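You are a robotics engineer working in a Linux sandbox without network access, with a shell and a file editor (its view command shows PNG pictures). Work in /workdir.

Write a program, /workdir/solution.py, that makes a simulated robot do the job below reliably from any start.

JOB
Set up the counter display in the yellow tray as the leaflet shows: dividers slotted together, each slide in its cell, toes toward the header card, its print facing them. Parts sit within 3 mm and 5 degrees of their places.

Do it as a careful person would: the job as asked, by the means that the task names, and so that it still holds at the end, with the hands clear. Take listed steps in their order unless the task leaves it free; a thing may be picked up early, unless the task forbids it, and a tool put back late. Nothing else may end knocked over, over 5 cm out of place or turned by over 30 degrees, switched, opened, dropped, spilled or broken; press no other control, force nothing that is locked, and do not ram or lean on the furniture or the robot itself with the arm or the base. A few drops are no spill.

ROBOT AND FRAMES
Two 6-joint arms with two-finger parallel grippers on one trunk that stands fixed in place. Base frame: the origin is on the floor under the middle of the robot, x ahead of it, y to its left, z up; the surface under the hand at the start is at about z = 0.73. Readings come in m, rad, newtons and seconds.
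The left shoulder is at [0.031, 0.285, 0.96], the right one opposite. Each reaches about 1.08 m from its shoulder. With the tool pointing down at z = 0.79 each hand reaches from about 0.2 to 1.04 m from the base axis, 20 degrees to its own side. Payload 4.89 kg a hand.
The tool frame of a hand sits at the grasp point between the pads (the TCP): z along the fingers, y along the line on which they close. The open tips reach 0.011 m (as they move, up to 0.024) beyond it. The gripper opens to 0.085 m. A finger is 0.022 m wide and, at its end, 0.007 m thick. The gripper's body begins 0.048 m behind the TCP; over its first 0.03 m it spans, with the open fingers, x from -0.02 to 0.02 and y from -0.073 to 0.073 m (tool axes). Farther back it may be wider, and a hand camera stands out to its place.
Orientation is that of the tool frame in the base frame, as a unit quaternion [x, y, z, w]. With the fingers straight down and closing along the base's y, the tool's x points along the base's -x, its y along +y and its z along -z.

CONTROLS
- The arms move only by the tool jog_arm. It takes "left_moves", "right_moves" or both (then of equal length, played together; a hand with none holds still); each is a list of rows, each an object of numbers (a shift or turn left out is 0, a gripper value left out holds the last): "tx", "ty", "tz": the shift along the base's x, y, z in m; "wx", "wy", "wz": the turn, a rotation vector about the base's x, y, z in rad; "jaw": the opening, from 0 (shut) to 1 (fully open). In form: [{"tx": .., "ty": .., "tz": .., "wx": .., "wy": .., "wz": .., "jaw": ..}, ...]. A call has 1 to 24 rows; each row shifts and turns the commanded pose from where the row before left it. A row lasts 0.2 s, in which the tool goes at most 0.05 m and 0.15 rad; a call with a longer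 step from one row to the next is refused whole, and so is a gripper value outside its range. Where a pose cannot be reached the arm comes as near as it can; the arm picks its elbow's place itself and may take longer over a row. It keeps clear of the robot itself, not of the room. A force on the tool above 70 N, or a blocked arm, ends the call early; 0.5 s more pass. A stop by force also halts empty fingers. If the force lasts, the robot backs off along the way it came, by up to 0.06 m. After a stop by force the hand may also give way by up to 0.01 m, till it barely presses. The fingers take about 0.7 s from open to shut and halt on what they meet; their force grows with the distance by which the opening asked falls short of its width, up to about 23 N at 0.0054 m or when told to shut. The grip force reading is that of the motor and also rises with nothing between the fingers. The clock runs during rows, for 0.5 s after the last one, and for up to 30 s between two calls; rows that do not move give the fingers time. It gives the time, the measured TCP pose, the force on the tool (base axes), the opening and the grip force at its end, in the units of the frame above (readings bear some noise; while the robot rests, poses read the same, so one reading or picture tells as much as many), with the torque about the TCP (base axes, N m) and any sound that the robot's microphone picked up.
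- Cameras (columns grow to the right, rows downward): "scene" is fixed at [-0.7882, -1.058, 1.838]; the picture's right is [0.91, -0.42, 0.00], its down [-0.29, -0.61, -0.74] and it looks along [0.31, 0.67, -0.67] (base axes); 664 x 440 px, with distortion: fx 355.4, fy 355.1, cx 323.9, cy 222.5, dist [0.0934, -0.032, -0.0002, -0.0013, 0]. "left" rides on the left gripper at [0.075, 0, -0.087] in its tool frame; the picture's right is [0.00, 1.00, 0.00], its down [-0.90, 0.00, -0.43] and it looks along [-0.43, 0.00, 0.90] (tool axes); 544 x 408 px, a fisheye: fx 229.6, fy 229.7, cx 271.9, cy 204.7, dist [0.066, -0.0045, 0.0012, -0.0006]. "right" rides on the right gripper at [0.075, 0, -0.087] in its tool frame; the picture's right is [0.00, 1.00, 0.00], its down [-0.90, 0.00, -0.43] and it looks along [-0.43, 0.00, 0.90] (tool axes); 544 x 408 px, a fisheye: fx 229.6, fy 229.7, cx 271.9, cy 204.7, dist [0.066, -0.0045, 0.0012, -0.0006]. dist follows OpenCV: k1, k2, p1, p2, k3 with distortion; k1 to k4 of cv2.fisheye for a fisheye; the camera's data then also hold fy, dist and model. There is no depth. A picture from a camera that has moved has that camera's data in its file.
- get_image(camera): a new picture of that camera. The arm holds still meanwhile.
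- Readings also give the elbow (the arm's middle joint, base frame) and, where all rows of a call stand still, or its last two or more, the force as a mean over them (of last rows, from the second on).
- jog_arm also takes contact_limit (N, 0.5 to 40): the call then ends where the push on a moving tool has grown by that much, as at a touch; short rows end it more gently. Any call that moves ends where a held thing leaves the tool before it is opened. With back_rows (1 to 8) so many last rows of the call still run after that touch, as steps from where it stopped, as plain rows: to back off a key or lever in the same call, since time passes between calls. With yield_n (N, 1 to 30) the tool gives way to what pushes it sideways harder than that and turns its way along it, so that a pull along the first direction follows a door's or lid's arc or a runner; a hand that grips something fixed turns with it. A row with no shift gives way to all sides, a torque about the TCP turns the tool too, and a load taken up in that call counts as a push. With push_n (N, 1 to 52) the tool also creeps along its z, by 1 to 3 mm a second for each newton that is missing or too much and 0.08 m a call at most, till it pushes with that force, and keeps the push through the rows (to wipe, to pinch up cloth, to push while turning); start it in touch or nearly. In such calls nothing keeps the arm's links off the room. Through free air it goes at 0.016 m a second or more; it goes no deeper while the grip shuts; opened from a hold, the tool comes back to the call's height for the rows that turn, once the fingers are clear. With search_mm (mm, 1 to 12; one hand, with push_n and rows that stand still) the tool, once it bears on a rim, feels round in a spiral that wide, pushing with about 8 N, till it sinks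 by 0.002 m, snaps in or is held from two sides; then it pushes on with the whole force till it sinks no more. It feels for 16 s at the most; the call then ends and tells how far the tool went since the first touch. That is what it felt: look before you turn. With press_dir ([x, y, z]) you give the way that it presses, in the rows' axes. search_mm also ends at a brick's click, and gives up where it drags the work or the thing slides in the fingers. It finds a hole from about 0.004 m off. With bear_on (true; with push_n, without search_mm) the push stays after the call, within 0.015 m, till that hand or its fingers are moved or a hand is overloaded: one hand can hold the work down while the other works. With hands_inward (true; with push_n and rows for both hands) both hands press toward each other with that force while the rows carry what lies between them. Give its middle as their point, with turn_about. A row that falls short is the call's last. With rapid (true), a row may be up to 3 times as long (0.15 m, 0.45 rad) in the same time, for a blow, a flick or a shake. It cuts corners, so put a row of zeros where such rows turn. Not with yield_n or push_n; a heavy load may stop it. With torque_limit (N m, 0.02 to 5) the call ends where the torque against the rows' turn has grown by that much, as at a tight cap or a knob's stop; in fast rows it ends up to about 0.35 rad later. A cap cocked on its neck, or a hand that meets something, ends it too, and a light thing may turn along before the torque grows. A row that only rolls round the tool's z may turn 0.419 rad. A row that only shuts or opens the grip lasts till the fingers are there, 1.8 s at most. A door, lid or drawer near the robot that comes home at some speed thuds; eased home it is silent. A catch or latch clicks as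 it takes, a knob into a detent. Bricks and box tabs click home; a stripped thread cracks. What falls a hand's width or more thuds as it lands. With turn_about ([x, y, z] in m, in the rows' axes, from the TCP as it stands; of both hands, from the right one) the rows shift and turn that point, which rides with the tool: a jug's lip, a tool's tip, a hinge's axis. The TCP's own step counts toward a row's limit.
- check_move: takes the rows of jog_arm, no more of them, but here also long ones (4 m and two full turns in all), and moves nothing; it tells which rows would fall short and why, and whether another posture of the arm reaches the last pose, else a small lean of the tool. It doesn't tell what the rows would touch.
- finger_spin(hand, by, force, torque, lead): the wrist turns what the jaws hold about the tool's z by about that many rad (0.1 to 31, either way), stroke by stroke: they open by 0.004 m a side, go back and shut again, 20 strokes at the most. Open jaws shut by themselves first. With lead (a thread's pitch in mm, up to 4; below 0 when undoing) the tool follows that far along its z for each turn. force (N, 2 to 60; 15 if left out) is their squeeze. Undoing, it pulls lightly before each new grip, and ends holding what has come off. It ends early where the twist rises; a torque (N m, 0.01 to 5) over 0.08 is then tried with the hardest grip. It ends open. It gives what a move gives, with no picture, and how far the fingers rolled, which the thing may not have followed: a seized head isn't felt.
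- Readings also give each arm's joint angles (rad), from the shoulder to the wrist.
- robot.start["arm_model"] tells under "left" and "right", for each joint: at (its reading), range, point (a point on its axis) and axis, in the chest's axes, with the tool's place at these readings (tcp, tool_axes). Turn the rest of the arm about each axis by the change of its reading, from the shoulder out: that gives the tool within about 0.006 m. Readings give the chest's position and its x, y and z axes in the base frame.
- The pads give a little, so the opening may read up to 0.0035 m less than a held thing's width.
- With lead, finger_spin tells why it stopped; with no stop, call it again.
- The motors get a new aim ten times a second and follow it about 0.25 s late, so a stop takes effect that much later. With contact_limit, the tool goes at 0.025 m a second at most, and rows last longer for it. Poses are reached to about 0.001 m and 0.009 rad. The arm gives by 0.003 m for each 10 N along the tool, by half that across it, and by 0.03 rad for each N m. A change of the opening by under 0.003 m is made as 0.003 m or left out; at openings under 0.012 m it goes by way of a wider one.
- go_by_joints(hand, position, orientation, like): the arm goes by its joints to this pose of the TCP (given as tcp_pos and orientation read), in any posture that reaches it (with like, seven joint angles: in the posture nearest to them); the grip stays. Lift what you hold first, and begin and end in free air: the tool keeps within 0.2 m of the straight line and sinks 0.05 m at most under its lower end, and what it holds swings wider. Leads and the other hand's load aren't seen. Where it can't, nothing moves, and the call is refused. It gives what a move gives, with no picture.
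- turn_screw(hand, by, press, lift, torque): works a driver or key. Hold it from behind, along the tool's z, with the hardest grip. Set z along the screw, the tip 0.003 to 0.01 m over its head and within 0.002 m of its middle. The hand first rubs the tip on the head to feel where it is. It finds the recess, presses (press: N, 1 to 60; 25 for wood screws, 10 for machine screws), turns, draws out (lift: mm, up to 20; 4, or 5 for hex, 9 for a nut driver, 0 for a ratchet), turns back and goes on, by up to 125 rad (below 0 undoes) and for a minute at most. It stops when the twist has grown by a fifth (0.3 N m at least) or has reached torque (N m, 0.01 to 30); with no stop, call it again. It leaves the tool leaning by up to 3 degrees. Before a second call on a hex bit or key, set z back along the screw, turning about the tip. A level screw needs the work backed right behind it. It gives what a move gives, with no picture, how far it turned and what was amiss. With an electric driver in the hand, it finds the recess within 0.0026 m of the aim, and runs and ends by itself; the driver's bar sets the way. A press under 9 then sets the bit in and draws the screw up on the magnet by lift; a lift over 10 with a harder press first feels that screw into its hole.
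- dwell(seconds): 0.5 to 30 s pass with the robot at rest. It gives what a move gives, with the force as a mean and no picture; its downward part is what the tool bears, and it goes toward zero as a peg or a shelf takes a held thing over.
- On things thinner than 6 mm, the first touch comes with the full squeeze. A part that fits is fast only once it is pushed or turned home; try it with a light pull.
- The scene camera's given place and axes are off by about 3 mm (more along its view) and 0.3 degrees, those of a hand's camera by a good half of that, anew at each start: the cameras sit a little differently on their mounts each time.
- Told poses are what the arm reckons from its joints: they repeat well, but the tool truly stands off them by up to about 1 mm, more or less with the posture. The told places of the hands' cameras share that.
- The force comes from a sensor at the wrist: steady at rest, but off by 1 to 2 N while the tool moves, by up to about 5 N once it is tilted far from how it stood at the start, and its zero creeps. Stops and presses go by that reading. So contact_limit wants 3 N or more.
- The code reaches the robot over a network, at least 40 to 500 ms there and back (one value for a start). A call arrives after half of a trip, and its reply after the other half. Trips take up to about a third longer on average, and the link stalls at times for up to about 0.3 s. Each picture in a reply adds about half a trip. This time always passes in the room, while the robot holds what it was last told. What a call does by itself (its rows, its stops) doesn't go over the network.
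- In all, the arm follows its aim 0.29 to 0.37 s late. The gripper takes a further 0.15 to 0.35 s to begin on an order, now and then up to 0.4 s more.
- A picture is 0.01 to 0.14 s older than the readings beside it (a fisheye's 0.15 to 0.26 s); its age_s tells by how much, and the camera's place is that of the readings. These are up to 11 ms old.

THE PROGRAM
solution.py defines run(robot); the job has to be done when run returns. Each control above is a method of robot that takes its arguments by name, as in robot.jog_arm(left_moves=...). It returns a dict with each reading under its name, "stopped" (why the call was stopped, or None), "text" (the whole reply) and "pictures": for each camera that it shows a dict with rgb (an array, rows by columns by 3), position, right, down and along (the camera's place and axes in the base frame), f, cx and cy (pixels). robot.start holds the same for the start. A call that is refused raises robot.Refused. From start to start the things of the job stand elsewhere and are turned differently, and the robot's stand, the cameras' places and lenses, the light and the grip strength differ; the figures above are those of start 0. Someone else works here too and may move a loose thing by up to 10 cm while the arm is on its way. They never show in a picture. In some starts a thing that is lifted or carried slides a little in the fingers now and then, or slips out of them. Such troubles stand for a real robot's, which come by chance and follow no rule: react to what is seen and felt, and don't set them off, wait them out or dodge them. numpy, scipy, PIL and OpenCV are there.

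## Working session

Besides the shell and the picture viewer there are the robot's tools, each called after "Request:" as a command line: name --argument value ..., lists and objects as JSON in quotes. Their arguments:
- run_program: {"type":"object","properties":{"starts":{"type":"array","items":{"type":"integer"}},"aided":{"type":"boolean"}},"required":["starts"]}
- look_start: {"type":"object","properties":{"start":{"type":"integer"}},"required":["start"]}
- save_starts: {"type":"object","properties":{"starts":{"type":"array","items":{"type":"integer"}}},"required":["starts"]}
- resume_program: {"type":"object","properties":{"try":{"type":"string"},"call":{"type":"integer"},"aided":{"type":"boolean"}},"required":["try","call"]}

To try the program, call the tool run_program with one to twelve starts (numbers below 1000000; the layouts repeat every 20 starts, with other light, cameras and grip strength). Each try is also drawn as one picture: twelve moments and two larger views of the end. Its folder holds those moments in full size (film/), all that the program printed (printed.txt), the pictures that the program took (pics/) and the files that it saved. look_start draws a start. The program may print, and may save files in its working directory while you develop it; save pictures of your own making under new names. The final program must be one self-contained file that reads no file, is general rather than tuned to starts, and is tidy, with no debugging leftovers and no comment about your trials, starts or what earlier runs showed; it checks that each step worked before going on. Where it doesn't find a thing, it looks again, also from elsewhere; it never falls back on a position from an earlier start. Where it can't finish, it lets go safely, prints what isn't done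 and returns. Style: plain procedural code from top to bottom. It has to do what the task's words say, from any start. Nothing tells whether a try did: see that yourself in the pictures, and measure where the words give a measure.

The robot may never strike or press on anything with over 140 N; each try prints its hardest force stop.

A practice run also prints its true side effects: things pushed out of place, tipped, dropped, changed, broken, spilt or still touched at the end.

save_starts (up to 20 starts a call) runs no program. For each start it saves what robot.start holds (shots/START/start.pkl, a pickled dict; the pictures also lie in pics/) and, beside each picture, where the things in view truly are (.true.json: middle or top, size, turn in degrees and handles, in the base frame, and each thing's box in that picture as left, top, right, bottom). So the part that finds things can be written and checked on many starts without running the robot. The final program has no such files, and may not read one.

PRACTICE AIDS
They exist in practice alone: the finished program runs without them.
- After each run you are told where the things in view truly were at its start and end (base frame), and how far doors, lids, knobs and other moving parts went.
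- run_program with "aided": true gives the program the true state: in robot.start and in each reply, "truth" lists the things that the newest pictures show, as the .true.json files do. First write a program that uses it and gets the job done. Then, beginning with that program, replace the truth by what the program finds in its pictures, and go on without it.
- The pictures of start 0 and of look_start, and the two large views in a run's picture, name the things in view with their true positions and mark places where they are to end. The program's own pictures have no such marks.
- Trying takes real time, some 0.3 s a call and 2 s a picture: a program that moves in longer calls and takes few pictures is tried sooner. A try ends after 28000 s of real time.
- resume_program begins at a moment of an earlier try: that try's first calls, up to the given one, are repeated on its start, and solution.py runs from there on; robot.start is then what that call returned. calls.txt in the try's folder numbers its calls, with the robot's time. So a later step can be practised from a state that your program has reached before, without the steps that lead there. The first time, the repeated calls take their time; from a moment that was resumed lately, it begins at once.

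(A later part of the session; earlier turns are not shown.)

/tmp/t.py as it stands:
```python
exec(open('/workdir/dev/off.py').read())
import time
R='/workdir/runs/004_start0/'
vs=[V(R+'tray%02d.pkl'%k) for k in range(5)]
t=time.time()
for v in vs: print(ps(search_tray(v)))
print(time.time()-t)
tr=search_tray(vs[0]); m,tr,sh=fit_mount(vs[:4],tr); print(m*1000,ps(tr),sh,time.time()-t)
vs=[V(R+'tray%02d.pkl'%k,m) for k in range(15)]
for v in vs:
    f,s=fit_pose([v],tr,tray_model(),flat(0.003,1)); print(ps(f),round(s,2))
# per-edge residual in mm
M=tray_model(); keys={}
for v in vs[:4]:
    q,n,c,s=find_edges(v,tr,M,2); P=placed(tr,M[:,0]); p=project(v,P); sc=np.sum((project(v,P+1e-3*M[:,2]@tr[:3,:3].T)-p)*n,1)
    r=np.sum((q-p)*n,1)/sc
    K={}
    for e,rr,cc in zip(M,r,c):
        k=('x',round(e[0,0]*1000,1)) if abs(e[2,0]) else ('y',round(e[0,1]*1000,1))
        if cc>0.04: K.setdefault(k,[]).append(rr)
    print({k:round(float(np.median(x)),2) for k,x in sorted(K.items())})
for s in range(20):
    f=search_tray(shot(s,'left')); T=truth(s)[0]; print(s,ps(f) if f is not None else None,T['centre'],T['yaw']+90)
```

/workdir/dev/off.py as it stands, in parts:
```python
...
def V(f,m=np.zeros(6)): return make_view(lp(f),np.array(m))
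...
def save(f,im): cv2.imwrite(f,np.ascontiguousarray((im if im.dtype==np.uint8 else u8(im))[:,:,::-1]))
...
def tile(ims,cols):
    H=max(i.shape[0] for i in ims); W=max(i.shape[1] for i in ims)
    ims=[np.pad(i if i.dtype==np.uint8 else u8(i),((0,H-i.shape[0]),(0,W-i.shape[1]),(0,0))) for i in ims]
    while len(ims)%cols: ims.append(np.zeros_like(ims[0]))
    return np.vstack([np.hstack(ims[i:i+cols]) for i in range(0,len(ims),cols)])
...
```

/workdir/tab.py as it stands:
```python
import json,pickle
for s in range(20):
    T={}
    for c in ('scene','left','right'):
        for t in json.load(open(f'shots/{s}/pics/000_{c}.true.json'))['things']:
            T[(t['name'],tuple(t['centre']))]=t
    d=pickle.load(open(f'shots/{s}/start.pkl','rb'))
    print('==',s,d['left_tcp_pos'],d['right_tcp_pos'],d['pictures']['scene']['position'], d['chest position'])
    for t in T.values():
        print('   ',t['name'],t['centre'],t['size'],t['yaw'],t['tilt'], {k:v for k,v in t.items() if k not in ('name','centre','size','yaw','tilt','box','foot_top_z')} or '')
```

View /workdir/start0/pics/000_scene.png

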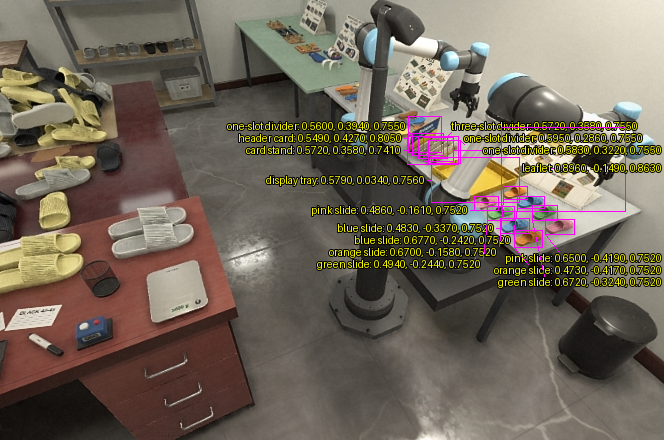

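```bash
cd /workdir; ls runs/004_start0 runs/005_start0 runs/003_start0; cat dev/e3.py; cat dev/e2.py; python3 tab.py | head -80; cat shots/0/pics/000_left.true.json | head -60
```

```text
runs/003_start0:
calls.txt
film
film.png
leaf0.pkl
leaf1.pkl
leaf2.pkl
leaf3.pkl
leaf4.pkl
leaf5.pkl
leaf6.pkl
pics
printed.txt
solution.py
stand0.pkl
stand1.pkl
stand2.pkl
stand3.pkl
tray0.pkl
tray1.pkl
tray2.pkl
tray3.pkl
tray4.pkl

runs/004_start0:
calls.txt
film
film.png
leaf0.pkl
pics
printed.txt
sl0.pkl
sl1.pkl
sl10.pkl
sl11.pkl
sl2.pkl
sl3.pkl
sl4.pkl
sl5.pkl
sl6.pkl
sl7.pkl
sl8.pkl
sl9.pkl
solution.py
tray00.pkl
tray01.pkl
tray02.pkl
tray03.pkl
tray04.pkl
tray05.pkl
tray06.pkl
tray07.pkl
tray08.pkl
tray09.pkl
tray10.pkl
tray11.pkl
tray12.pkl
tray13.pkl
tray14.pkl
tray15.pkl

runs/005_start0:
calls.txt
d0.pkl
d1.pkl
d2.pkl
d3.pkl
d4.pkl
d5.pkl
d6.pkl
d7.pkl
e0.pkl
e1.pkl
e2.pkl
e3.pkl
e4.pkl
e5.pkl
e6.pkl
film
film.png
pics
printed.txt
s0.pkl
s1.pkl
s2.pkl
s3.pkl
s4.pkl
s5.pkl
s6.pkl
s7.pkl
solution.py
def run(robot):
    upd(robot.start)
    T=thing('display tray'); S=thing('card stand'); D=thing('three-slot divider'); D4=thing('one-slot divider',0); H=thing('header card')
    sl=[t for t in ST['truth'] if 'slide' in t['name']]
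    t=np.array(T['centre']); ty=T['yaw']+90; sy=S['yaw']+90
    go(robot,'left',[t[0],t[1],0.95],ori(0))
    for k in range(3): rel(robot,'left',np.zeros(3),tag='zero')
    for k in range(6): rel(robot,'left',np.array([0.0003,0,0]),tag='x.3')
    for k in range(6): rel(robot,'left',np.array([0,-0.0005,0]),tag='y.5')
    for k in range(6): rel(robot,'left',np.array([0,0,-0.005]),step=0.001,tag='z5')
    d=np.array(D['centre']); R=ori(sy)
    go(robot,'left',[d[0],d[1],0.92],R,jaw=0.016/0.085)
    go(robot,'left',[d[0],d[1],0.81],R,step=0.01,contact_limit=5); snap(robot,'left','d0')
    go(robot,'left',[d[0],d[1],0.776],R,step=0.005,contact_limit=5); snap(robot,'left','d1'); show('header')
    jaw(robot,'left',0); snap(robot,'left','d2')
    rel(robot,'left',[0,0,0.05],step=0.01); snap(robot,'left','d3')
    rel(robot,'left',[0,0,0.11]); 
    go(robot,'left',[t[0]-0.002,t[1],0.93],ori(ty-90))
    go(robot,'left',[t[0]-0.002,t[1],0.776+0.04],ori(ty-90)); snap(robot,'left','d4'); show('three')
    cam_at(robot,'right',[t[0]-0.22,t[1]-0.2,1.0],ori(ty,35))
    cam_at(robot,'right',[t[0]-0.22,t[1],0.95],ori(ty,35)); snap(robot,'right','d5')
    rel(robot,'left',[0,0,-0.047],step=0.002,contact_limit=5); snap(robot,'right','d6'); show('three'); show('tray')
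    rel(robot,'left',[0,0,0]); 
    jaw(robot,'left',0.02); rel(robot,'left',[0,0,0.05]); snap(robot,'right','d7'); show('three'); show('tray')
    rel(robot,'left',[0,0,0.11])
    cam_at(robot,'right',[t[0]-0.1,t[1]-0.35,1.05],ori(0))
    # end grip
    d=np.array(D4['centre']); R=ori(sy,30); g=d+Rz(sy)@[-0.139,0,0.017+0.003]
    go(robot,'left',[g[0]-0.02,g[1],0.93],R,jaw=0.016/0.085)
    go(robot,'left',g+[0,0,0.04]-R[:,2]*0.03,R,step=0.02); snap(robot,'left','e0')
    go(robot,'left',g,R,step=0.005,contact_limit=5); snap(robot,'left','e1'); show('header')
    jaw(robot,'left',0)
    rel(robot,'left',[0,0,0.05],step=0.01); snap(robot,'left','e2'); show('one-slot'); show('header')
    g=t+Rz(ty)@[-0.002-0.139,0.067,0]; g[2]=0.733+0.034+0.003+0.045
    go(robot,'left',g,ori(ty,30),step=0.02)
    cam_at(robot,'right',[t[0],t[1]-0.3,1.0],ori(ty+90,35))
    cam_at(robot,'right',[t[0],t[1]+0.067-0.22,0.95],ori(ty+90,35)); snap(robot,'right','e3'); snap(robot,'left','e4'); show('one-slot')
    rel(robot,'left',[0,0,-0.035],step=0.002,contact_limit=5); snap(robot,'right','e5'); show('one-slot'); show('tray')
    jaw(robot,'left',0.02); rel(robot,'left',[0,0,0.05]); snap(robot,'right','e6'); show('one-slot'); show('tray')
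    go(robot,'left',[0.5,0.25,1.0],ori(0))
    # slide
    s=sl[0]; p=np.array(s['centre']); y=s['yaw']+90; R=ori(y+90)
    g=p+Rz(y)@[0.014,0,0]; g[2]=0.73+0.021+0.021
    go(robot,'right',g+[0,0,0.12],R,jaw=0.066/0.085)
    go(robot,'right',g+[0,0,0.05],R); snap(robot,'right','s0')
    go(robot,'right',g,R,step=0.005,contact_limit=5); snap(robot,'right','s1')
    jaw(robot,'right',0); snap(robot,'right','s2'); show('blue')
    rel(robot,'right',[0,0,0.06],step=0.02); snap(robot,'right','s3'); show('blue')
    upd(robot.dwell(seconds=20)); snap(robot,'right','s4'); show('blue')
    c=t+Rz(ty)@[0.071+0.014,0.1005,0]; c[2]=g[2]+0.003
    go(robot,'right',c+[0,0,0.055],ori(ty+90),step=0.03); snap(robot,'right','s5'); show('blue')
    go(robot,'right',c,ori(ty+90),step=0.005,contact_limit=5); snap(robot,'right','s6'); show('blue')
    jaw(robot,'right',0.062); rel(robot,'right',[0,0,0.05],step=0.02); snap(robot,'right','s7'); show('blue')
def run(robot):
    upd(robot.start)
    L=thing('leaflet'); c=np.array(L['centre']); yaw=L['yaw']+90
    T=thing('display tray'); S=thing('card stand')
    sl=[t for t in ST['truth'] if 'slide' in t['name']]
    go(robot,'left',[0.5,0.35,1.05],ori())
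    n=Rz(yaw)@np.array([-0.89,0,0.45]); u=Rz(yaw)@np.array([0,1.,0]); v=np.cross(n,u)*-1
    cam_at(robot,'right',c+n*0.15-u*0.1-v*0.075+np.array([0,0,0.03]),ori(yaw,30)); snap(robot,'right','leaf0')
    go(robot,'right',[0.6,-0.3,0.95],ori())
    k=0
    for s in (sl[2],sl[4]):
        p=np.array(s['centre']); y=s['yaw']+90
        for (dx,dy,z,yy,pp) in [(0,0,0.89,0,0),(0.03,0,0.89,90,0),(0,0,0.89,-90,0),(0,-0.13,0.86,90,20),(0.1,0,0.9,180,0),(-0.13,0,0.88,0,10)]:
            go(robot,'right',np.r_[pose('right')[0][:2],0.86],pose('right')[1])
            cam_at(robot,'right',np.r_[(p+Rz(y)@[dx,dy,0])[:2],z],ori(y+yy,pp)); snap(robot,'right','sl%d'%k); k+=1
            if yy==180: go(robot,'right',np.r_[pose('right')[0][:2],0.86],ori(90))
    go(robot,'right',[0.45,-0.45,1.05],ori())
    t=np.array(T['centre']); ty=T['yaw']+90
    k=0
    for (dx,dy,z,yy,pp) in [(-0.05,0,1.06,0,0),(0,-0.05,1.06,90,0),(0.05,0,1.06,179,0),(0,0.05,1.06,90,0),(0,0.05,1.06,-90,0),(0,-0.135,0.875,-90,-10),(0,-0.135,0.85,0,-20),(0,0.135,0.85,0,-20),(-0.148,0,0.85,0,-10),(-0.148,0.067,0.85,0,-10),(0.148,0.0,0.86,0,-20),(0.148,0.135,0.86,0,-20),(0.03,0,0.84,0,25),(0,0.02,0.84,90,25),(0.148,0.135,0.86,90,-10),(0.148,0.2,0.86,-90,20)]:
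        p0,R0=pose('left'); R=ori(ty+yy,pp); tgt=np.r_[(t+Rz(ty)@[dx,dy,0])[:2],z]
        go(robot,'left',np.r_[p0[:2],max(0.92,p0[2])],R0)
        q=tgt-R@CAM
        go(robot,'left',np.r_[q[:2],max(0.92,q[2])],R)
        cam_at(robot,'left',tgt,R,contact_limit=None) if 0 else cam_at(robot,'left',tgt,R)
        snap(robot,'left','tray%02d'%k); k+=1
    go(robot,'left',np.r_[pose('left')[0][:2],0.95],pose('left')[1])
== 0 [0.5308, 0.1815, 1.0461] [0.6775, -0.3942, 0.9761] [-0.7882 -1.058   1.838 ] [0.0001, -0.0, 0.9599]
    display tray [0.579, 0.034, 0.756] [0.279, 0.307, 0.052] -88.0 0 
    three-slot divider [0.572, 0.358, 0.755] [0.272, 0.003, 0.034] 18.0 0 
    one-slot divider [0.56, 0.394, 0.755] [0.296, 0.003, 0.034] 18.0 0 
    one-slot divider [0.583, 0.322, 0.755] [0.296, 0.003, 0.034] 18.0 0 
    one-slot divider [0.595, 0.286, 0.755] [0.296, 0.003, 0.034] 18.0 0 
    header card [0.549, 0.427, 0.805] [0.27, 0.003, 0.135] 18.0 3 
    blue slide [0.677, -0.242, 0.752] [0.053, 0.134, 0.044] -93.0 0 
    blue slide [0.483, -0.337, 0.752] [0.053, 0.134, 0.044] -92.0 0 
    pink slide [0.65, -0.419, 0.752] [0.053, 0.134, 0.044] -90.0 0 
    pink slide [0.486, -0.161, 0.752] [0.053, 0.134, 0.044] -85.0 0 
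    orange slide [0.473, -0.417, 0.752] [0.053, 0.134, 0.044] -86.0 0 
    orange slide [0.67, -0.158, 0.752] [0.053, 0.134, 0.044] -87.0 0 
    green slide [0.494, -0.244, 0.752] [0.053, 0.134, 0.044] -88.0 0 
    green slide [0.672, -0.324, 0.752] [0.053, 0.134, 0.044] -84.0 0 
    card stand [0.572, 0.358, 0.741] [0.192, 0.22, 0.022] -72.0 0 
    leaflet [0.896, -0.149, 0.863] [0.42, 0.193, 0.265] -81.0 0 
== 1 [0.6973, 0.2841, 0.9838] [0.62, -0.349, 1.0674] [ 0.0381 -1.3339  1.763 ] [-0.0002, -0.0001, 0.96]
    display tray [0.672, 0.055, 0.756] [0.279, 0.307, 0.052] -91.0 0 
    three-slot divider [0.757, 0.321, 0.755] [0.272, 0.003, 0.034] -5.0 0 
    one-slot divider [0.76, 0.359, 0.755] [0.296, 0.003, 0.034] -5.0 0 
    one-slot divider [0.753, 0.283, 0.755] [0.296, 0.003, 0.034] -5.0 0 
    one-slot divider [0.75, 0.245, 0.755] [0.296, 0.003, 0.034] -5.0 0 
    header card [0.763, 0.393, 0.805] [0.27, 0.003, 0.135] -5.0 3 
    blue slide [0.805, -0.243, 0.752] [0.053, 0.134, 0.044] -95.0 0 
    blue slide [0.577, -0.318, 0.752] [0.053, 0.134, 0.044] -93.0 0 
    pink slide [0.898, -0.375, 0.752] [0.053, 0.134, 0.044] -82.0 0 
    pink slide [0.575, -0.16, 0.752] [0.053, 0.134, 0.044] -83.0 0 
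    orange slide [0.571, -0.393, 0.752] [0.053, 0.134, 0.044] -92.0 0 
    orange slide [0.794, -0.156, 0.752] [0.053, 0.134, 0.044] -97.0 0 
    green slide [0.6, -0.242, 0.752] [0.053, 0.134, 0.044] -93.0 0 
    green slide [0.728, -0.328, 0.752] [0.053, 0.134, 0.044] -92.0 0 
    card stand [0.757, 0.321, 0.741] [0.192, 0.22, 0.022] -95.0 0 
    yellow sole layer [0.605, 0.594, 0.745] [0.059, 0.149, 0.006] -90.0 0 
== 2 [0.7255, 0.2947, 0.9842] [0.5763, -0.269, 1.0648] [-0.5422 -1.2183  2.2371] [-0.0002, 0.0, 0.9601]
    display tray [0.775, -0.012, 0.756] [0.279, 0.307, 0.052] -91.0 0 
    three-slot divider [0.796, 0.304, 0.755] [0.272, 0.003, 0.034] 27.0 0 
    one-slot divider [0.779, 0.337, 0.755] [0.296, 0.003, 0.034] 27.0 0 
    one-slot divider [0.814, 0.27, 0.755] [0.296, 0.003, 0.034] 27.0 0 
    one-slot divider [0.831, 0.236, 0.755] [0.296, 0.003, 0.034] 27.0 0 
    header card [0.763, 0.368, 0.805] [0.27, 0.003, 0.135] 27.0 3 
    blue slide [0.86, -0.285, 0.752] [0.053, 0.134, 0.044] -88.0 0 
    blue slide [0.675, -0.372, 0.752] [0.053, 0.134, 0.044] -84.0 0 
    pink slide [0.867, -0.465, 0.752] [0.053, 0.134, 0.044] -97.0 0 
    pink slide [0.707, -0.202, 0.752] [0.053, 0.134, 0.044] -88.0 0 
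    orange slide [0.702, -0.476, 0.752] [0.053, 0.134, 0.044] -103.0 0 
    orange slide [0.912, -0.207, 0.752] [0.053, 0.134, 0.044] -90.0 0 
    green slide [0.69, -0.286, 0.752] [0.053, 0.134, 0.044] -95.0 0 
    green slide [0.903, -0.376, 0.752] [0.053, 0.134, 0.044] -80.0 0 
    card stand [0.796, 0.304, 0.741] [0.192, 0.22, 0.022] -63.0 0 
    yellow sole layer [0.705, 0.544, 0.745] [0.059, 0.149, 0.006] -90.0 0 
== 3 [0.5528, 0.0927, 1.0483] [0.5688, -0.3586, 1.0642] [-0.2388 -1.3267  2.3459] [-0.0, 0.0001, 0.96]
    display tray [0.673, -0.068, 0.756] [0.279, 0.307, 0.052] -89.0 0 
    three-slot divider [0.811, 0.216, 0.755] [0.272, 0.003, 0.034] 14.0 0 
    one-slot divider [0.802, 0.253, 0.755] [0.296, 0.003, 0.034] 14.0 0 
    one-slot divider [0.82, 0.179, 0.755] [0.296, 0.003, 0.034] 14.0 0 
    one-slot divider [0.829, 0.143, 0.755] [0.296, 0.003, 0.034] 14.0 0 
    header card [0.794, 0.287, 0.805] [0.27, 0.003, 0.135] 14.0 3 
    blue slide [0.786, -0.336, 0.752] [0.053, 0.134, 0.044] -85.0 0 
    blue slide [0.588, -0.421, 0.752] [0.053, 0.134, 0.044] -96.0 0 
    pink slide [0.838, -0.524, 0.752] [0.053, 0.134, 0.044] -90.0 0 
    pink slide [0.599, -0.263, 0.752] [0.053, 0.134, 0.044] -84.0 0 
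    orange slide [0.574, -0.516, 0.752] [0.053, 0.134, 0.044] -95.0 0 
    orange slide [0.769, -0.256, 0.752] [0.053, 0.134, 0.044] -93.0 0 
    green slide [0.609, -0.342, 0.752] [0.053, 0.134, 0.044] -88.0 0 
    green slide [0.804, -0.416, 0.752] [0.053, 0.134, 0.044] -86.0 0 
    card stand [0.811, 0.216, 0.741] [0.192, 0.22, 0.022] -76.0 0 
== 4 [0.6446, 0.4563, 1.0011] [0.606, -0.1433, 0.999] [-0.4191 -1.1968  1.6972] [-0.0001, -0.0002, 0.96]
    display tray [0.582, 0.162, 0.756] [0.279, 0.307, 0.052] -93.0 0 
    three-slot divider [0.658, 0.462, 0.755] [0.272, 0.003, 0.034] 24.0 0 
    one-slot divider [0.643, 0.497, 0.755] [0.296, 0.003, 0.034] 24.0 0 
    one-slot divider [0.674, 0.428, 0.755] [0.296, 0.003, 0.034] 24.0 0 
    one-slot divider [0.69, 0.393, 0.755] [0.296, 0.003, 0.034] 24.0 0 
    header card [0.628, 0.529, 0.805] [0.27, 0.003, 0.135] 24.0 3 
    blue slide [0.675, -0.126, 0.752] [0.053, 0.134, 0.044] -85.0 0 
    blue slide [0.488, -0.224, 0.752] [0.053, 0.134, 0.044] -86.0 0 
    pink slide [0.707, -0.313, 0.752] [0.053, 0.134, 0.044] -104.0 0 
    pink slide [0.479, -0.047, 0.752] [0.053, 0.134, 0.044] -76.0 0 
    orange slide [0.536, -0.33, 0.752] [0.053, 0.134, 0.044] -99.0 0 
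    orange slide [0.664, -0.04, 0.752] [0.053, 0.134, 0.044] -92.0 0 
{"time_s": 0.0, "things": [{"name": "display tray", "centre": [0.579, 0.034, 0.756], "size": [0.279, 0.307, 0.052], "yaw": -88.0, "tilt": 0, "foot_top_z": [0.73, 0.782], "box": [99, 78, 272, 258]}, {"name": "three-slot divider", "centre": [0.572, 0.358, 0.755], "size": [0.272, 0.003, 0.034], "yaw": 18.0, "tilt": 0, "foot_top_z": [0.738, 0.772], "box": [352, 97, 382, 239]}, {"name": "one-slot divider", "centre": [0.56, 0.394, 0.755], "size": [0.296, 0.003, 0.034], "yaw": 18.0, "tilt": 0, "foot_top_z": [0.738, 0.772], "box": [370, 84, 399, 239]}, {"name": "one-slot divider", "centre": [0.583, 0.322, 0.755], "size": [0.296, 0.003, 0.034], "yaw": 18.0, "tilt": 0, "foot_top_z": [0.738, 0.772], "box": [329, 96, 364, 239]}, {"name": "one-slot divider", "centre": [0.595, 0.286, 0.755], "size": [0.296, 0.003, 0.034], "yaw": 18.0, "tilt": 0, "foot_top_z": [0.738, 0.772], "box": [307, 103, 347, 254]}, {"name": "header card", "centre": [0.549, 0.427, 0.805], "size": [0.27, 0.003, 0.135], "yaw": 18.0, "tilt": 3, "foot_top_z": [0.738, 0.873], "box": [390, 81, 446, 258]}, {"name": "blue slide", "centre": [0.677, -0.242, 0.752], "size": [0.053, 0.134, 0.044], "yaw": -93.0, "tilt": 0, "foot_top_z": [0.73, 0.774], "box": [81, 190, 109, 243]}, {"name": "blue slide", "centre": [0.483, -0.337, 0.752], "size": [0.053, 0.134, 0.044], "yaw": -92.0, "tilt": 0, "foot_top_z": [0.73, 0.774], "box": [29, 105, 67, 173]}, {"name": "pink slide", "centre": [0.65, -0.419, 0.752], "size": [0.053, 0.134, 0.044], "yaw": -90.0, "tilt": 0, "foot_top_z": [0.73, 0.774], "box": [34, 182, 60, 231]}, {"name": "pink slide", "centre": [0.486, -0.161, 0.752], "size": [0.053, 0.134, 0.044], "yaw": -85.0, "tilt": 0, "foot_top_z": [0.73, 0.774], "box":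 [78, 94, 123, 168]}, {"name": "orange slide", "centre": [0.473, -0.417, 0.752], "size": [0.053, 0.134, 0.044], "yaw": -86.0, "tilt": 0, "foot_top_z": [0.73, 0.774], "box": [10, 106, 47, 172]}, {"name": "orange slide", "centre": [0.67, -0.158, 0.752], "size": [0.053, 0.134, 0.044], "yaw": -87.0, "tilt": 0, "foot_top_z": [0.73, 0.774], "box": [105, 186, 137, 243]}, {"name": "green slide", "centre": [0.494, -0.244, 0.752], "size": [0.053, 0.134, 0.044], "yaw": -88.0, "tilt": 0, "foot_top_z": [0.73, 0.774], "box": [53, 104, 95, 174]}, {"name": "green slide", "centre": [0.672, -0.324, 0.752], "size": [0.053, 0.134, 0.044], "yaw": -84.0, "tilt": 0, "foot_top_z": [0.73, 0.774], "box": [56, 189, 86, 240]}, {"name": "card stand", "centre": [0.572, 0.358, 0.741], "size": [0.192, 0.22, 0.022], "yaw": -72.0, "tilt": 0, "foot_top_z": [0.73, 0.752], "box": [301, 95, 408, 235]}, {"name": "leaflet", "centre": [0.896, -0.149, 0.863], "size": [0.42, 0.193, 0.265], "yaw": -81.0, "tilt": 0, "foot_top_z": [0.73, 0.995], "box": [54, 243, 239, 409]}]}Traceback (most recent call last):
  File "/workdir/tab.py", line 10, in <module>
    print('   ',t['name'],t['centre'],t['size'],t['yaw'],t['tilt'], {k:v for k,v in t.items() if k not in ('name','centre','size','yaw','tilt','box','foot_top_z')} or '')
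    ~~~~~^^^^^^^^^^^^^^^^^^^^^^^^^^^^^^^^^^^^^^^^^^^^^^^^^^^^^^^^^^^^^^^^^^^^^^^^^^^^^^^^^^^^^^^^^^^^^^^^^^^^^^^^^^^^^^^^^^^^^^^^^^^^^^^^^^^^^^^^^^^^^^^^^^^^^^^^^^^^^^^^^
BrokenPipeError: [Errno 32] Broken pipe
```

```bash
cd /workdir; cat > /tmp/m.py <<'E'
exec(open('/workdir/dev/off.py').read())
save('/tmp/a.png',tile([V('runs/005_start0/%s.pkl'%n)['rgb'] for n in 'd0 d1 d3 d4 d5 d6 d7 e0 e1'.split()],3))
save('/tmp/b.png',tile([V('runs/003_start0/%s.pkl'%n)['rgb'] for n in 'stand0 stand1 stand2 stand3 tray0 tray1'.split()],3))
E
python3 /tmp/m.py; sed -i 's/for v in vs: print(ps(search_tray(v)))/for v in vs: f=search_tray(v); print(f is not None and ps(f))/' /tmp/t.py; python3 /tmp/t.py; cat runs/005_start0/printed.txt | cut -c1-220 | sed -n 20,75p
```

```text
[581.5 33.7 730.0] y2.56 p0.00 r0.00
[578.0 35.3 730.0] y2.44 p0.00 r0.00
[578.0 34.3 730.0] y2.56 p0.00 r0.00
False
[578.1 33.2 730.0] y2.43 p0.00 r0.00
0.8446967601776123
[ 0.432   0.593  -2.1548  2.2013 -1.9599 -4.2025] [579.8 33.7 730.0] y2.62 p0.00 r0.00 1.0 1.0683631896972656
[579.9 33.7 730.0] y2.61 p0.00 r0.00 1.0
[579.6 33.7 730.0] y2.62 p0.00 r0.00 1.0
[579.9 33.8 730.0] y2.62 p0.00 r0.00 1.0
[579.8 33.5 730.0] y2.65 p0.00 r0.00 1.0
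[579.9 33.6 730.0] y2.62 p0.00 r0.00 1.0
[579.8 33.6 730.0] y2.61 p0.00 r0.00 1.0
[579.8 34.4 730.0] y2.58 p0.00 r0.00 1.0
[581.6 34.3 730.0] y2.40 p0.00 r0.00 0.85
[580.6 35.5 730.0] y2.49 p0.00 r0.00 0.75
[580.9 34.9 730.0] y2.49 p0.00 r0.00 1.0
[581.2 34.0 730.0] y2.51 p0.00 r0.00 0.89
[581.3 34.2 730.0] y2.46 p0.00 r0.00 0.92
[581.4 34.8 730.0] y2.55 p0.00 r0.00 0.81
[583.4 35.0 730.0] y2.68 p0.00 r0.00 0.8
[580.8 33.7 730.0] y2.47 p0.00 r0.00 0.91
{('x', np.float64(-153.5)): 0.11, ('x', np.float64(-146.5)): -0.07, ('x', np.float64(142.5)): -0.41, ('x', np.float64(150.5)): 0.12, ('x', np.float64(153.5)): -0.62, ('y', np.float64(-139.5)): -0.13, ('y', np.float64(-132.5)): -0.11, ('y', np.float64(132.5)): -0.02, ('y', np.float64(139.5)): 0.07}
{('x', np.float64(-153.5)): -0.27, ('x', np.float64(-146.5)): 0.35, ('x', np.float64(142.5)): -0.38, ('x', np.float64(150.5)): -0.17, ('x', np.float64(153.5)): -0.34, ('y', np.float64(-139.5)): 0.07, ('y', np.float64(-132.5)): -0.14, ('y', np.float64(132.5)): -0.27, ('y', np.float64(139.5)): 0.11}
{('x', np.float64(-153.5)): 0.11, ('x', np.float64(-146.5)): -0.04, ('x', np.float64(142.5)): -0.22, ('x', np.float64(150.5)): 0.02, ('x', np.float64(153.5)): -0.39, ('y', np.float64(-139.5)): 0.07, ('y', np.float64(-132.5)): -0.14, ('y', np.float64(132.5)): 0.1, ('y', np.float64(139.5)): -0.06}
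{('x', np.float64(-153.5)): -0.08, ('x', np.float64(-146.5)): 0.15, ('x', np.float64(142.5)): -0.13, ('x', np.float64(150.5)): 0.02, ('x', np.float64(153.5)): -0.43, ('y', np.float64(132.5)): -0.33, ('y', np.float64(139.5)): 0.09}
0 [580.6 35.7 730.0] y2.51 p0.00 r0.00 [0.579, 0.034, 0.756] 2.0
1 [668.5 54.3 730.0] y-1.08 p0.00 r0.00 [0.672, 0.055, 0.756] -1.0
2 [776.4 -13.1 730.0] y-1.39 p0.00 r0.00 [0.775, -0.012, 0.756] -1.0
3 [672.5 -66.4 730.0] y0.89 p0.00 r0.00 [0.673, -0.068, 0.756] 1.0
4 [580.9 166.5 730.0] y-2.76 p0.00 r0.00 [0.582, 0.162, 0.756] -3.0
5 [719.5 155.9 730.0] y-177.07 p0.00 r0.00 [0.72, 0.154, 0.756] 183.0
6 [772.5 36.9 730.0] y4.83 p0.00 r0.00 [0.773, 0.041, 0.756] 5.0
7 [702.2 -0.2 730.0] y7.59 p0.00 r0.00 [0.705, 0.001, 0.756] 8.0
8 [736.6 -16.4 730.0] y-1.97 p0.00 r0.00 [0.74, -0.013, 0.756] -2.0
9 [704.8 -6.2 730.0] y-2.45 p0.00 r0.00 [0.705, -0.006, 0.756] -3.0
10 [727.6 134.6 730.0] y1.09 p0.00 r0.00 [0.727, 0.135, 0.756] 1.0
11 [625.9 -12.9 730.0] y1.56 p0.00 r0.00 [0.624, -0.012, 0.756] 1.0
12 [739.2 88.6 730.0] y-1.36 p0.00 r0.00 [0.74, 0.089, 0.756] -2.0
13 [825.2 89.8 730.0] y179.15 p0.00 r0.00 [0.833, 0.092, 0.756] 179.0
14 [687.8 132.7 730.0] y1.78 p0.00 r0.00 [0.687, 0.132, 0.756] 2.0
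15 [669.2 -60.0 730.0] y3.46 p0.00 r0.00 [0.669, -0.058, 0.756] 4.0
16 [756.2 79.5 730.0] y-1.65 p0.00 r0.00 [0.758, 0.082, 0.756] -2.0
17 [839.8 4.0 730.0] y0.62 p0.00 r0.00 [0.84, 0.006, 0.756] 1.0
18 [684.1 37.5 730.0] y4.07 p0.00 r0.00 [0.691, 0.041, 0.756] 4.0
19 [766.9 84.1 730.0] y0.85 p0.00 r0.00 [0.781, 0.083, 0.756] 1.0
z5 left t 28.2 at [0.5807 0.0315 0.9309] err [-0.1  0.5  0.9] rot [0.11 0.   0.  ] F [0.1, 0.1, 0.5] T [-0.02, -0.02, 0.0] w 0.0851 0.0
z5 left t 30.4 at [0.5807 0.0313 0.926 ] err [-0.1  0.3  1. ] rot [0.11 0.   0.  ] F [0.2, 0.5, 0.9] T [-0.05, 0.03, -0.01] w 0.0851 0.0
z5 left t 32.5 at [0.5806 0.0315 0.921 ] err [-0.2  0.5  1. ] rot [0.11 0.   0.  ] F [-0.6, 0.3, 0.7] T [-0.03, -0.07, 0.02] w 0.0851 0.0
 left t 35.3 at [0.5718 0.3581 0.9214] err [-0.2  0.1  1.4] rot [-0.13  0.1   0.06] F [-0.8, -0.1, 0.5] T [0.01, -0.12, -0.02] w 0.0163 0.1
 left t 40.7 at [0.5714 0.3581 0.8117] err [-0.6  0.1  1.7] rot [-0.13  0.1  -0.05] F [-0.2, -0.1, 0.7] T [0.03, -0.03, 0.01] w 0.0163 0.1
 left t 43.5 at [0.5721 0.3583 0.7771] err [0.1 0.3 1.1] rot [-0.13  0.1  -0.05] F [-0.1, 0.3, 0.6] T [-0.06, 0.0, -0.01] w 0.0163 0.0
[('header card', [0.549, 0.427, 0.805], 18.0, 3)]
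jaw left t 45.8 at [0.5721 0.3584 0.7773] err [0.1 0.4 1.3] rot [-0.13  0.1   0.06] F [0.0, 0.3, 0.9] T [-0.03, 0.03, 0.01] w 0.0029 18.8
 left t 48.4 at [0.5718 0.358  0.8268] err [-0.2  0.   0.8] rot [-0.13  0.1   0.06] F [-0.8, 0.2, -0.4] T [-0.03, -0.11, 0.0] w 0.0029 18.5
 left t 50.5 at [0.5717 0.3582 0.9373] err [-0.3  0.2  1.3] rot [-0.13  0.1   0.06] F [0.2, 0.4, -1.0] T [-0.06, 0.01, 0.0] w 0.0029 18.3
 left t 54.3 at [0.5772 0.0345 0.9313] err [0.2 0.5 1.3] rot [ 0.   -0.16  0.11] F [-0.1, 0.7, 0.2] T [-0.09, -0.01, -0.01] w 0.0029 18.4
 left t 55.9 at [0.5769 0.0346 0.8176] err [-0.1  0.6  1.6] rot [ 0.   -0.16  0.27] F [0.2, 0.4, 0.7] T [-0.03, 0.03, 0.01] w 0.0029 18.5
[('three-slot divider', [0.577, 0.035, 0.795], -88.0, 0)]
 right t 58.8 at [ 0.4698 -0.1618  0.9716] err [-0.5  0.3 -0.2] rot [ 0.21  0.2  -0.01] F [1.0, 0.5, 0.9] T [-0.07, 0.22, -0.03] w 0.0851 0.0
 right t 60.8 at [0.4701 0.0356 0.9223] err [-0.2 -2.3  0.5] rot [-0.12  0.19 -0.11] F [0.7, 0.2, 0.7] T [-0.04, 0.17, 0.01] w 0.0851 0.1
 left t 67.1 at [0.5769 0.0346 0.8154] err [-0.1  0.6 46.4] rot [ 0.   -0.16  0.27] F [0.1, 0.3, 0.3] T [-0.03, 0.01, 0.0] w 0.0029 18.4
[('three-slot divider', [0.577, 0.035, 0.793], -88.0, 0)]
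[('display tray', [0.579, 0.034, 0.756], -88.0, 0)]
 left t 68.8 at [0.5769 0.0346 0.8154] err [-0.1  0.6 46.4] rot [ 0.   -0.16  0.27] F [0.0, 0.4, 0.3] T [-0.06, 0.0, -0.01] w 0.0029 18.5
jaw left t 70.3 at [0.5769 0.0346 0.8154] err [-0.1  0.6 46.4] rot [ 0.   -0.16  0.27] F [0.0, 0.3, 0.4] T [-0.05, 0.0, 0.0] w 0.0198 0.1
 left t 71.7 at [0.5775 0.0347 0.8652] err [ 0.5  0.7 46.2] rot [ 0.   -0.16  0.27] F [-0.2, 0.8, -0.5] T [-0.12, -0.04, 0.0] w 0.0198 0.1
[('three-slot divider', [0.577, 0.034, 0.751], -87.0, 0)]
[('display tray', [0.579, 0.034, 0.756], -88.0, 0)]
 left t 73.8 at [0.577  0.0349 0.9752] err [ 0.   0.9 46.2] rot [ 0.   -0.16  0.27] F [0.2, 0.6, -0.6] T [-0.07, 0.03, -0.02] w 0.0198 0.0
 right t 76.6 at [ 0.5543 -0.3183  0.9634] err [ 0.3 -2.3  0.4] rot [0.23 0.11 0.23] F [-0.7, 0.3, 0.0] T [-0.06, -0.09, -0.01] w 0.0851 0.2
 left t 80.3 at [0.4078 0.3516 0.9765] err [-0.   0.6 46.5] rot [-0.14  0.05 -0.16] F [0.4, 0.3, 0.3] T [-0.03, 0.05, -0.01] w 0.016 0.0
 left t 82.3 at [0.4136 0.347  0.8882] err [ 0.1  0.6 47.2] rot [-0.01  0.1  -0.26] F [0.3, 0.9, 0.4] T [-0.14, 0.08, -0.04] w 0.016 0.1
 left t 86.6 at [0.4277 0.3509 0.8221] err [-0.1 -0.1 47.1] rot [-0.01  0.1  -0.26] F [0.2, 1.1, 0.3] T [-0.16, 0.04, -0.04] w 0.016 0.0
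[('header card', [0.549, 0.427, 0.805], 18.0, 3)]
jaw left t 88.7 at [0.4276 0.3509 0.8221] err [-0.2 -0.1 47.1] rot [-0.04  0.06  0.34] F [0.2, 1.5, 0.7] T [-0.23, 0.07, -0.07] w 0.0 18.4
 left t 90.8 at [0.4277 0.3512 0.8718] err [-0.1  0.2 46.8] rot [-0.04  0.06  0.34] F [0.5, 1.2, -0.1] T [-0.17, 0.07, -0.06] w 0.0 18.5
[('one-slot divider', [0.56, 0.394, 0.755], 18.0, 0), ('one-slot divider', [0.583, 0.322, 0.755], 18.0, 0), ('one-slot divider', [0.595, 0.286, 0.755], 18.0, 0)]
[('header card', [0.549, 0.427, 0.805], 18.0, 3)]
 left t 94.9 at [0.435  0.0961 0.8614] err [-0.7  0.1 46.4] rot [-0.12  0.09  0.22] F [0.4, 1.1, 0.3] T [-0.16, 0.07, -0.07] w 0.0 18.3
 right t 98.5 at [ 0.575  -0.1568  0.9731] err [-0.1 -2.1  1.3] rot [ 0.08 -0.17  0.16] F [-0.8, -0.1, -1.0] T [0.1, -0.1, -0.06] w 0.0851 0.1
 right t 100.3 at [ 0.5741 -0.0092  0.9227] err [-1.  -1.5  0.9] rot [-0.1  -0.15  0.08] F [-0.5, -0.2, -1.5] T [0.16, -0.06, -0.05] w 0.0851 0.0
[('one-slot divider', [0.56, 0.394, 0.755], 18.0, 0), ('one-slot divider', [0.583, 0.322, 0.755], 18.0, 0), ('one-slot divider', [0.595, 0.286, 0.755], 18.0, 0)]
 left t 105.8 at [0.4351 0.0963 0.8275] err [-0.6  0.3 47.5] rot [-0.23  0.09  0.19] F [0.8, 0.5, 0.5] T [-0.08, 0.12, -0.01] w 0.0 19.3
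[('one-slot divider', [0.56, 0.394, 0.755], 18.0, 0), ('one-slot divider', [0.583, 0.322, 0.755], 18.0, 0), ('one-slot divider', [0.595, 0.286, 0.755], 18.0, 0)]
[('display tray', [0.579, 0.034, 0.756], -88.0, 0)]
jaw left t 107.9 at [0.4351 0.0963 0.8274] err [-0.6  0.3 47.4] rot [-0.24  0.2   0.19] F [0.8, 0.5, 0.4] T [-0.09, 0.13, 0.0] w 0.0198 0.1
 left t 109.3 at [0.4352 0.0963 0.877 ] err [-0.5  0.3 47. ] rot [-0.24  0.2   0.19] F [0.2, 0.4, -0.7] T [-0.06, -0.03, -0.03] w 0.0198 0.1
[('one-slot divider', [0.56, 0.394, 0.755], 18.0, 0), ('one-slot divider', [0.583, 0.322, 0.755], 18.0, 0), ('one-slot divider', [0.595, 0.286, 0.755], 18.0, 0)]
[('display tray', [0.579, 0.034, 0.756], -88.0, 0)]
 left t 111.9 at [0.4988 0.2507 1.0473] err [-1.2  0.7 47.3] rot [-0.11 -0.23  0.11] F [0.2, 0.3, -0.6] T [-0.05, -0.01, -0.01] w 0.0198 0.0
 right t 114.1 at [ 0.6902 -0.2449  0.8929] err [-0.8 -2.2  0.9] rot [0.41 0.07 0.  ] F [0.0, 0.1, 0.0] T [-0.03, 0.02, -0.01] w 0.0666 0.1
 right t 115.5 at [ 0.6905 -0.2445  0.8229] err [-0.5 -1.8  0.9] rot [0.25 0.07 0.  ] F [-0.7, 0.4, 0.4] T [-0.05, -0.1, 0.01] w 0.0659 0.0
 right t 119.2 at [ 0.6905 -0.2446  0.7736] err [-0.5 -1.9  1.6] rot [ 0.16 -0.    0.  ] F [-0.7, 0.2, 0.4] T [-0.02, -0.1, 0.01] w 0.0659 0.0
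jaw right t 122.3 at [ 0.6909 -0.2447  0.7753] err [-0.1 -2.   3.3] rot [-0.01 -0.32 -0.08] F [0.0, -0.6, 3.9] T [-0.05, -0.24, -0.01] w 0.0333 17.9
[('blue slide', [0.678, -0.242, 0.753], -93.0, 1), ('blue slide', [0.483, -0.337, 0.752], -92.0, 0)]
 right t 124.6 at [ 0.6901 -0.2446  0.8332] err [-0.9 -1.9  1.2] rot [-0.07  0.25  0.  ] F [-0.4, -0.1, -0.9] T [0.0, -0.06, -0.01] w 0.0301 20.1
[('blue slide', [0.676, -0.242, 0.811], -93.0, 3), ('blue slide', [0.483, -0.337, 0.752], -92.0, 0)]
[('blue slide', [0.676, -0.242, 0.811], -93.0, 3), ('blue slide', [0.483, -0.337, 0.752], -92.0, 0)]
 right t 150.0 at [0.6605 0.1343 0.8309] err [ 0.1 -3.1  0.9] rot [-0.09  0.24 -0.06] F [-0.4, -0.6, -0.9] T [0.08, -0.06, -0.01] w 0.0294 19.6
[('blue slide', [0.647, 0.135, 0.809], -88.0, 3), ('blue slide', [0.483, -0.337, 0.752], -92.0, 0)]
STOP stopped in row 12 (right hand): the force on the tool changed by as much as was asked; the commanded pose now lies on the row's line, as far along as the tool got
```

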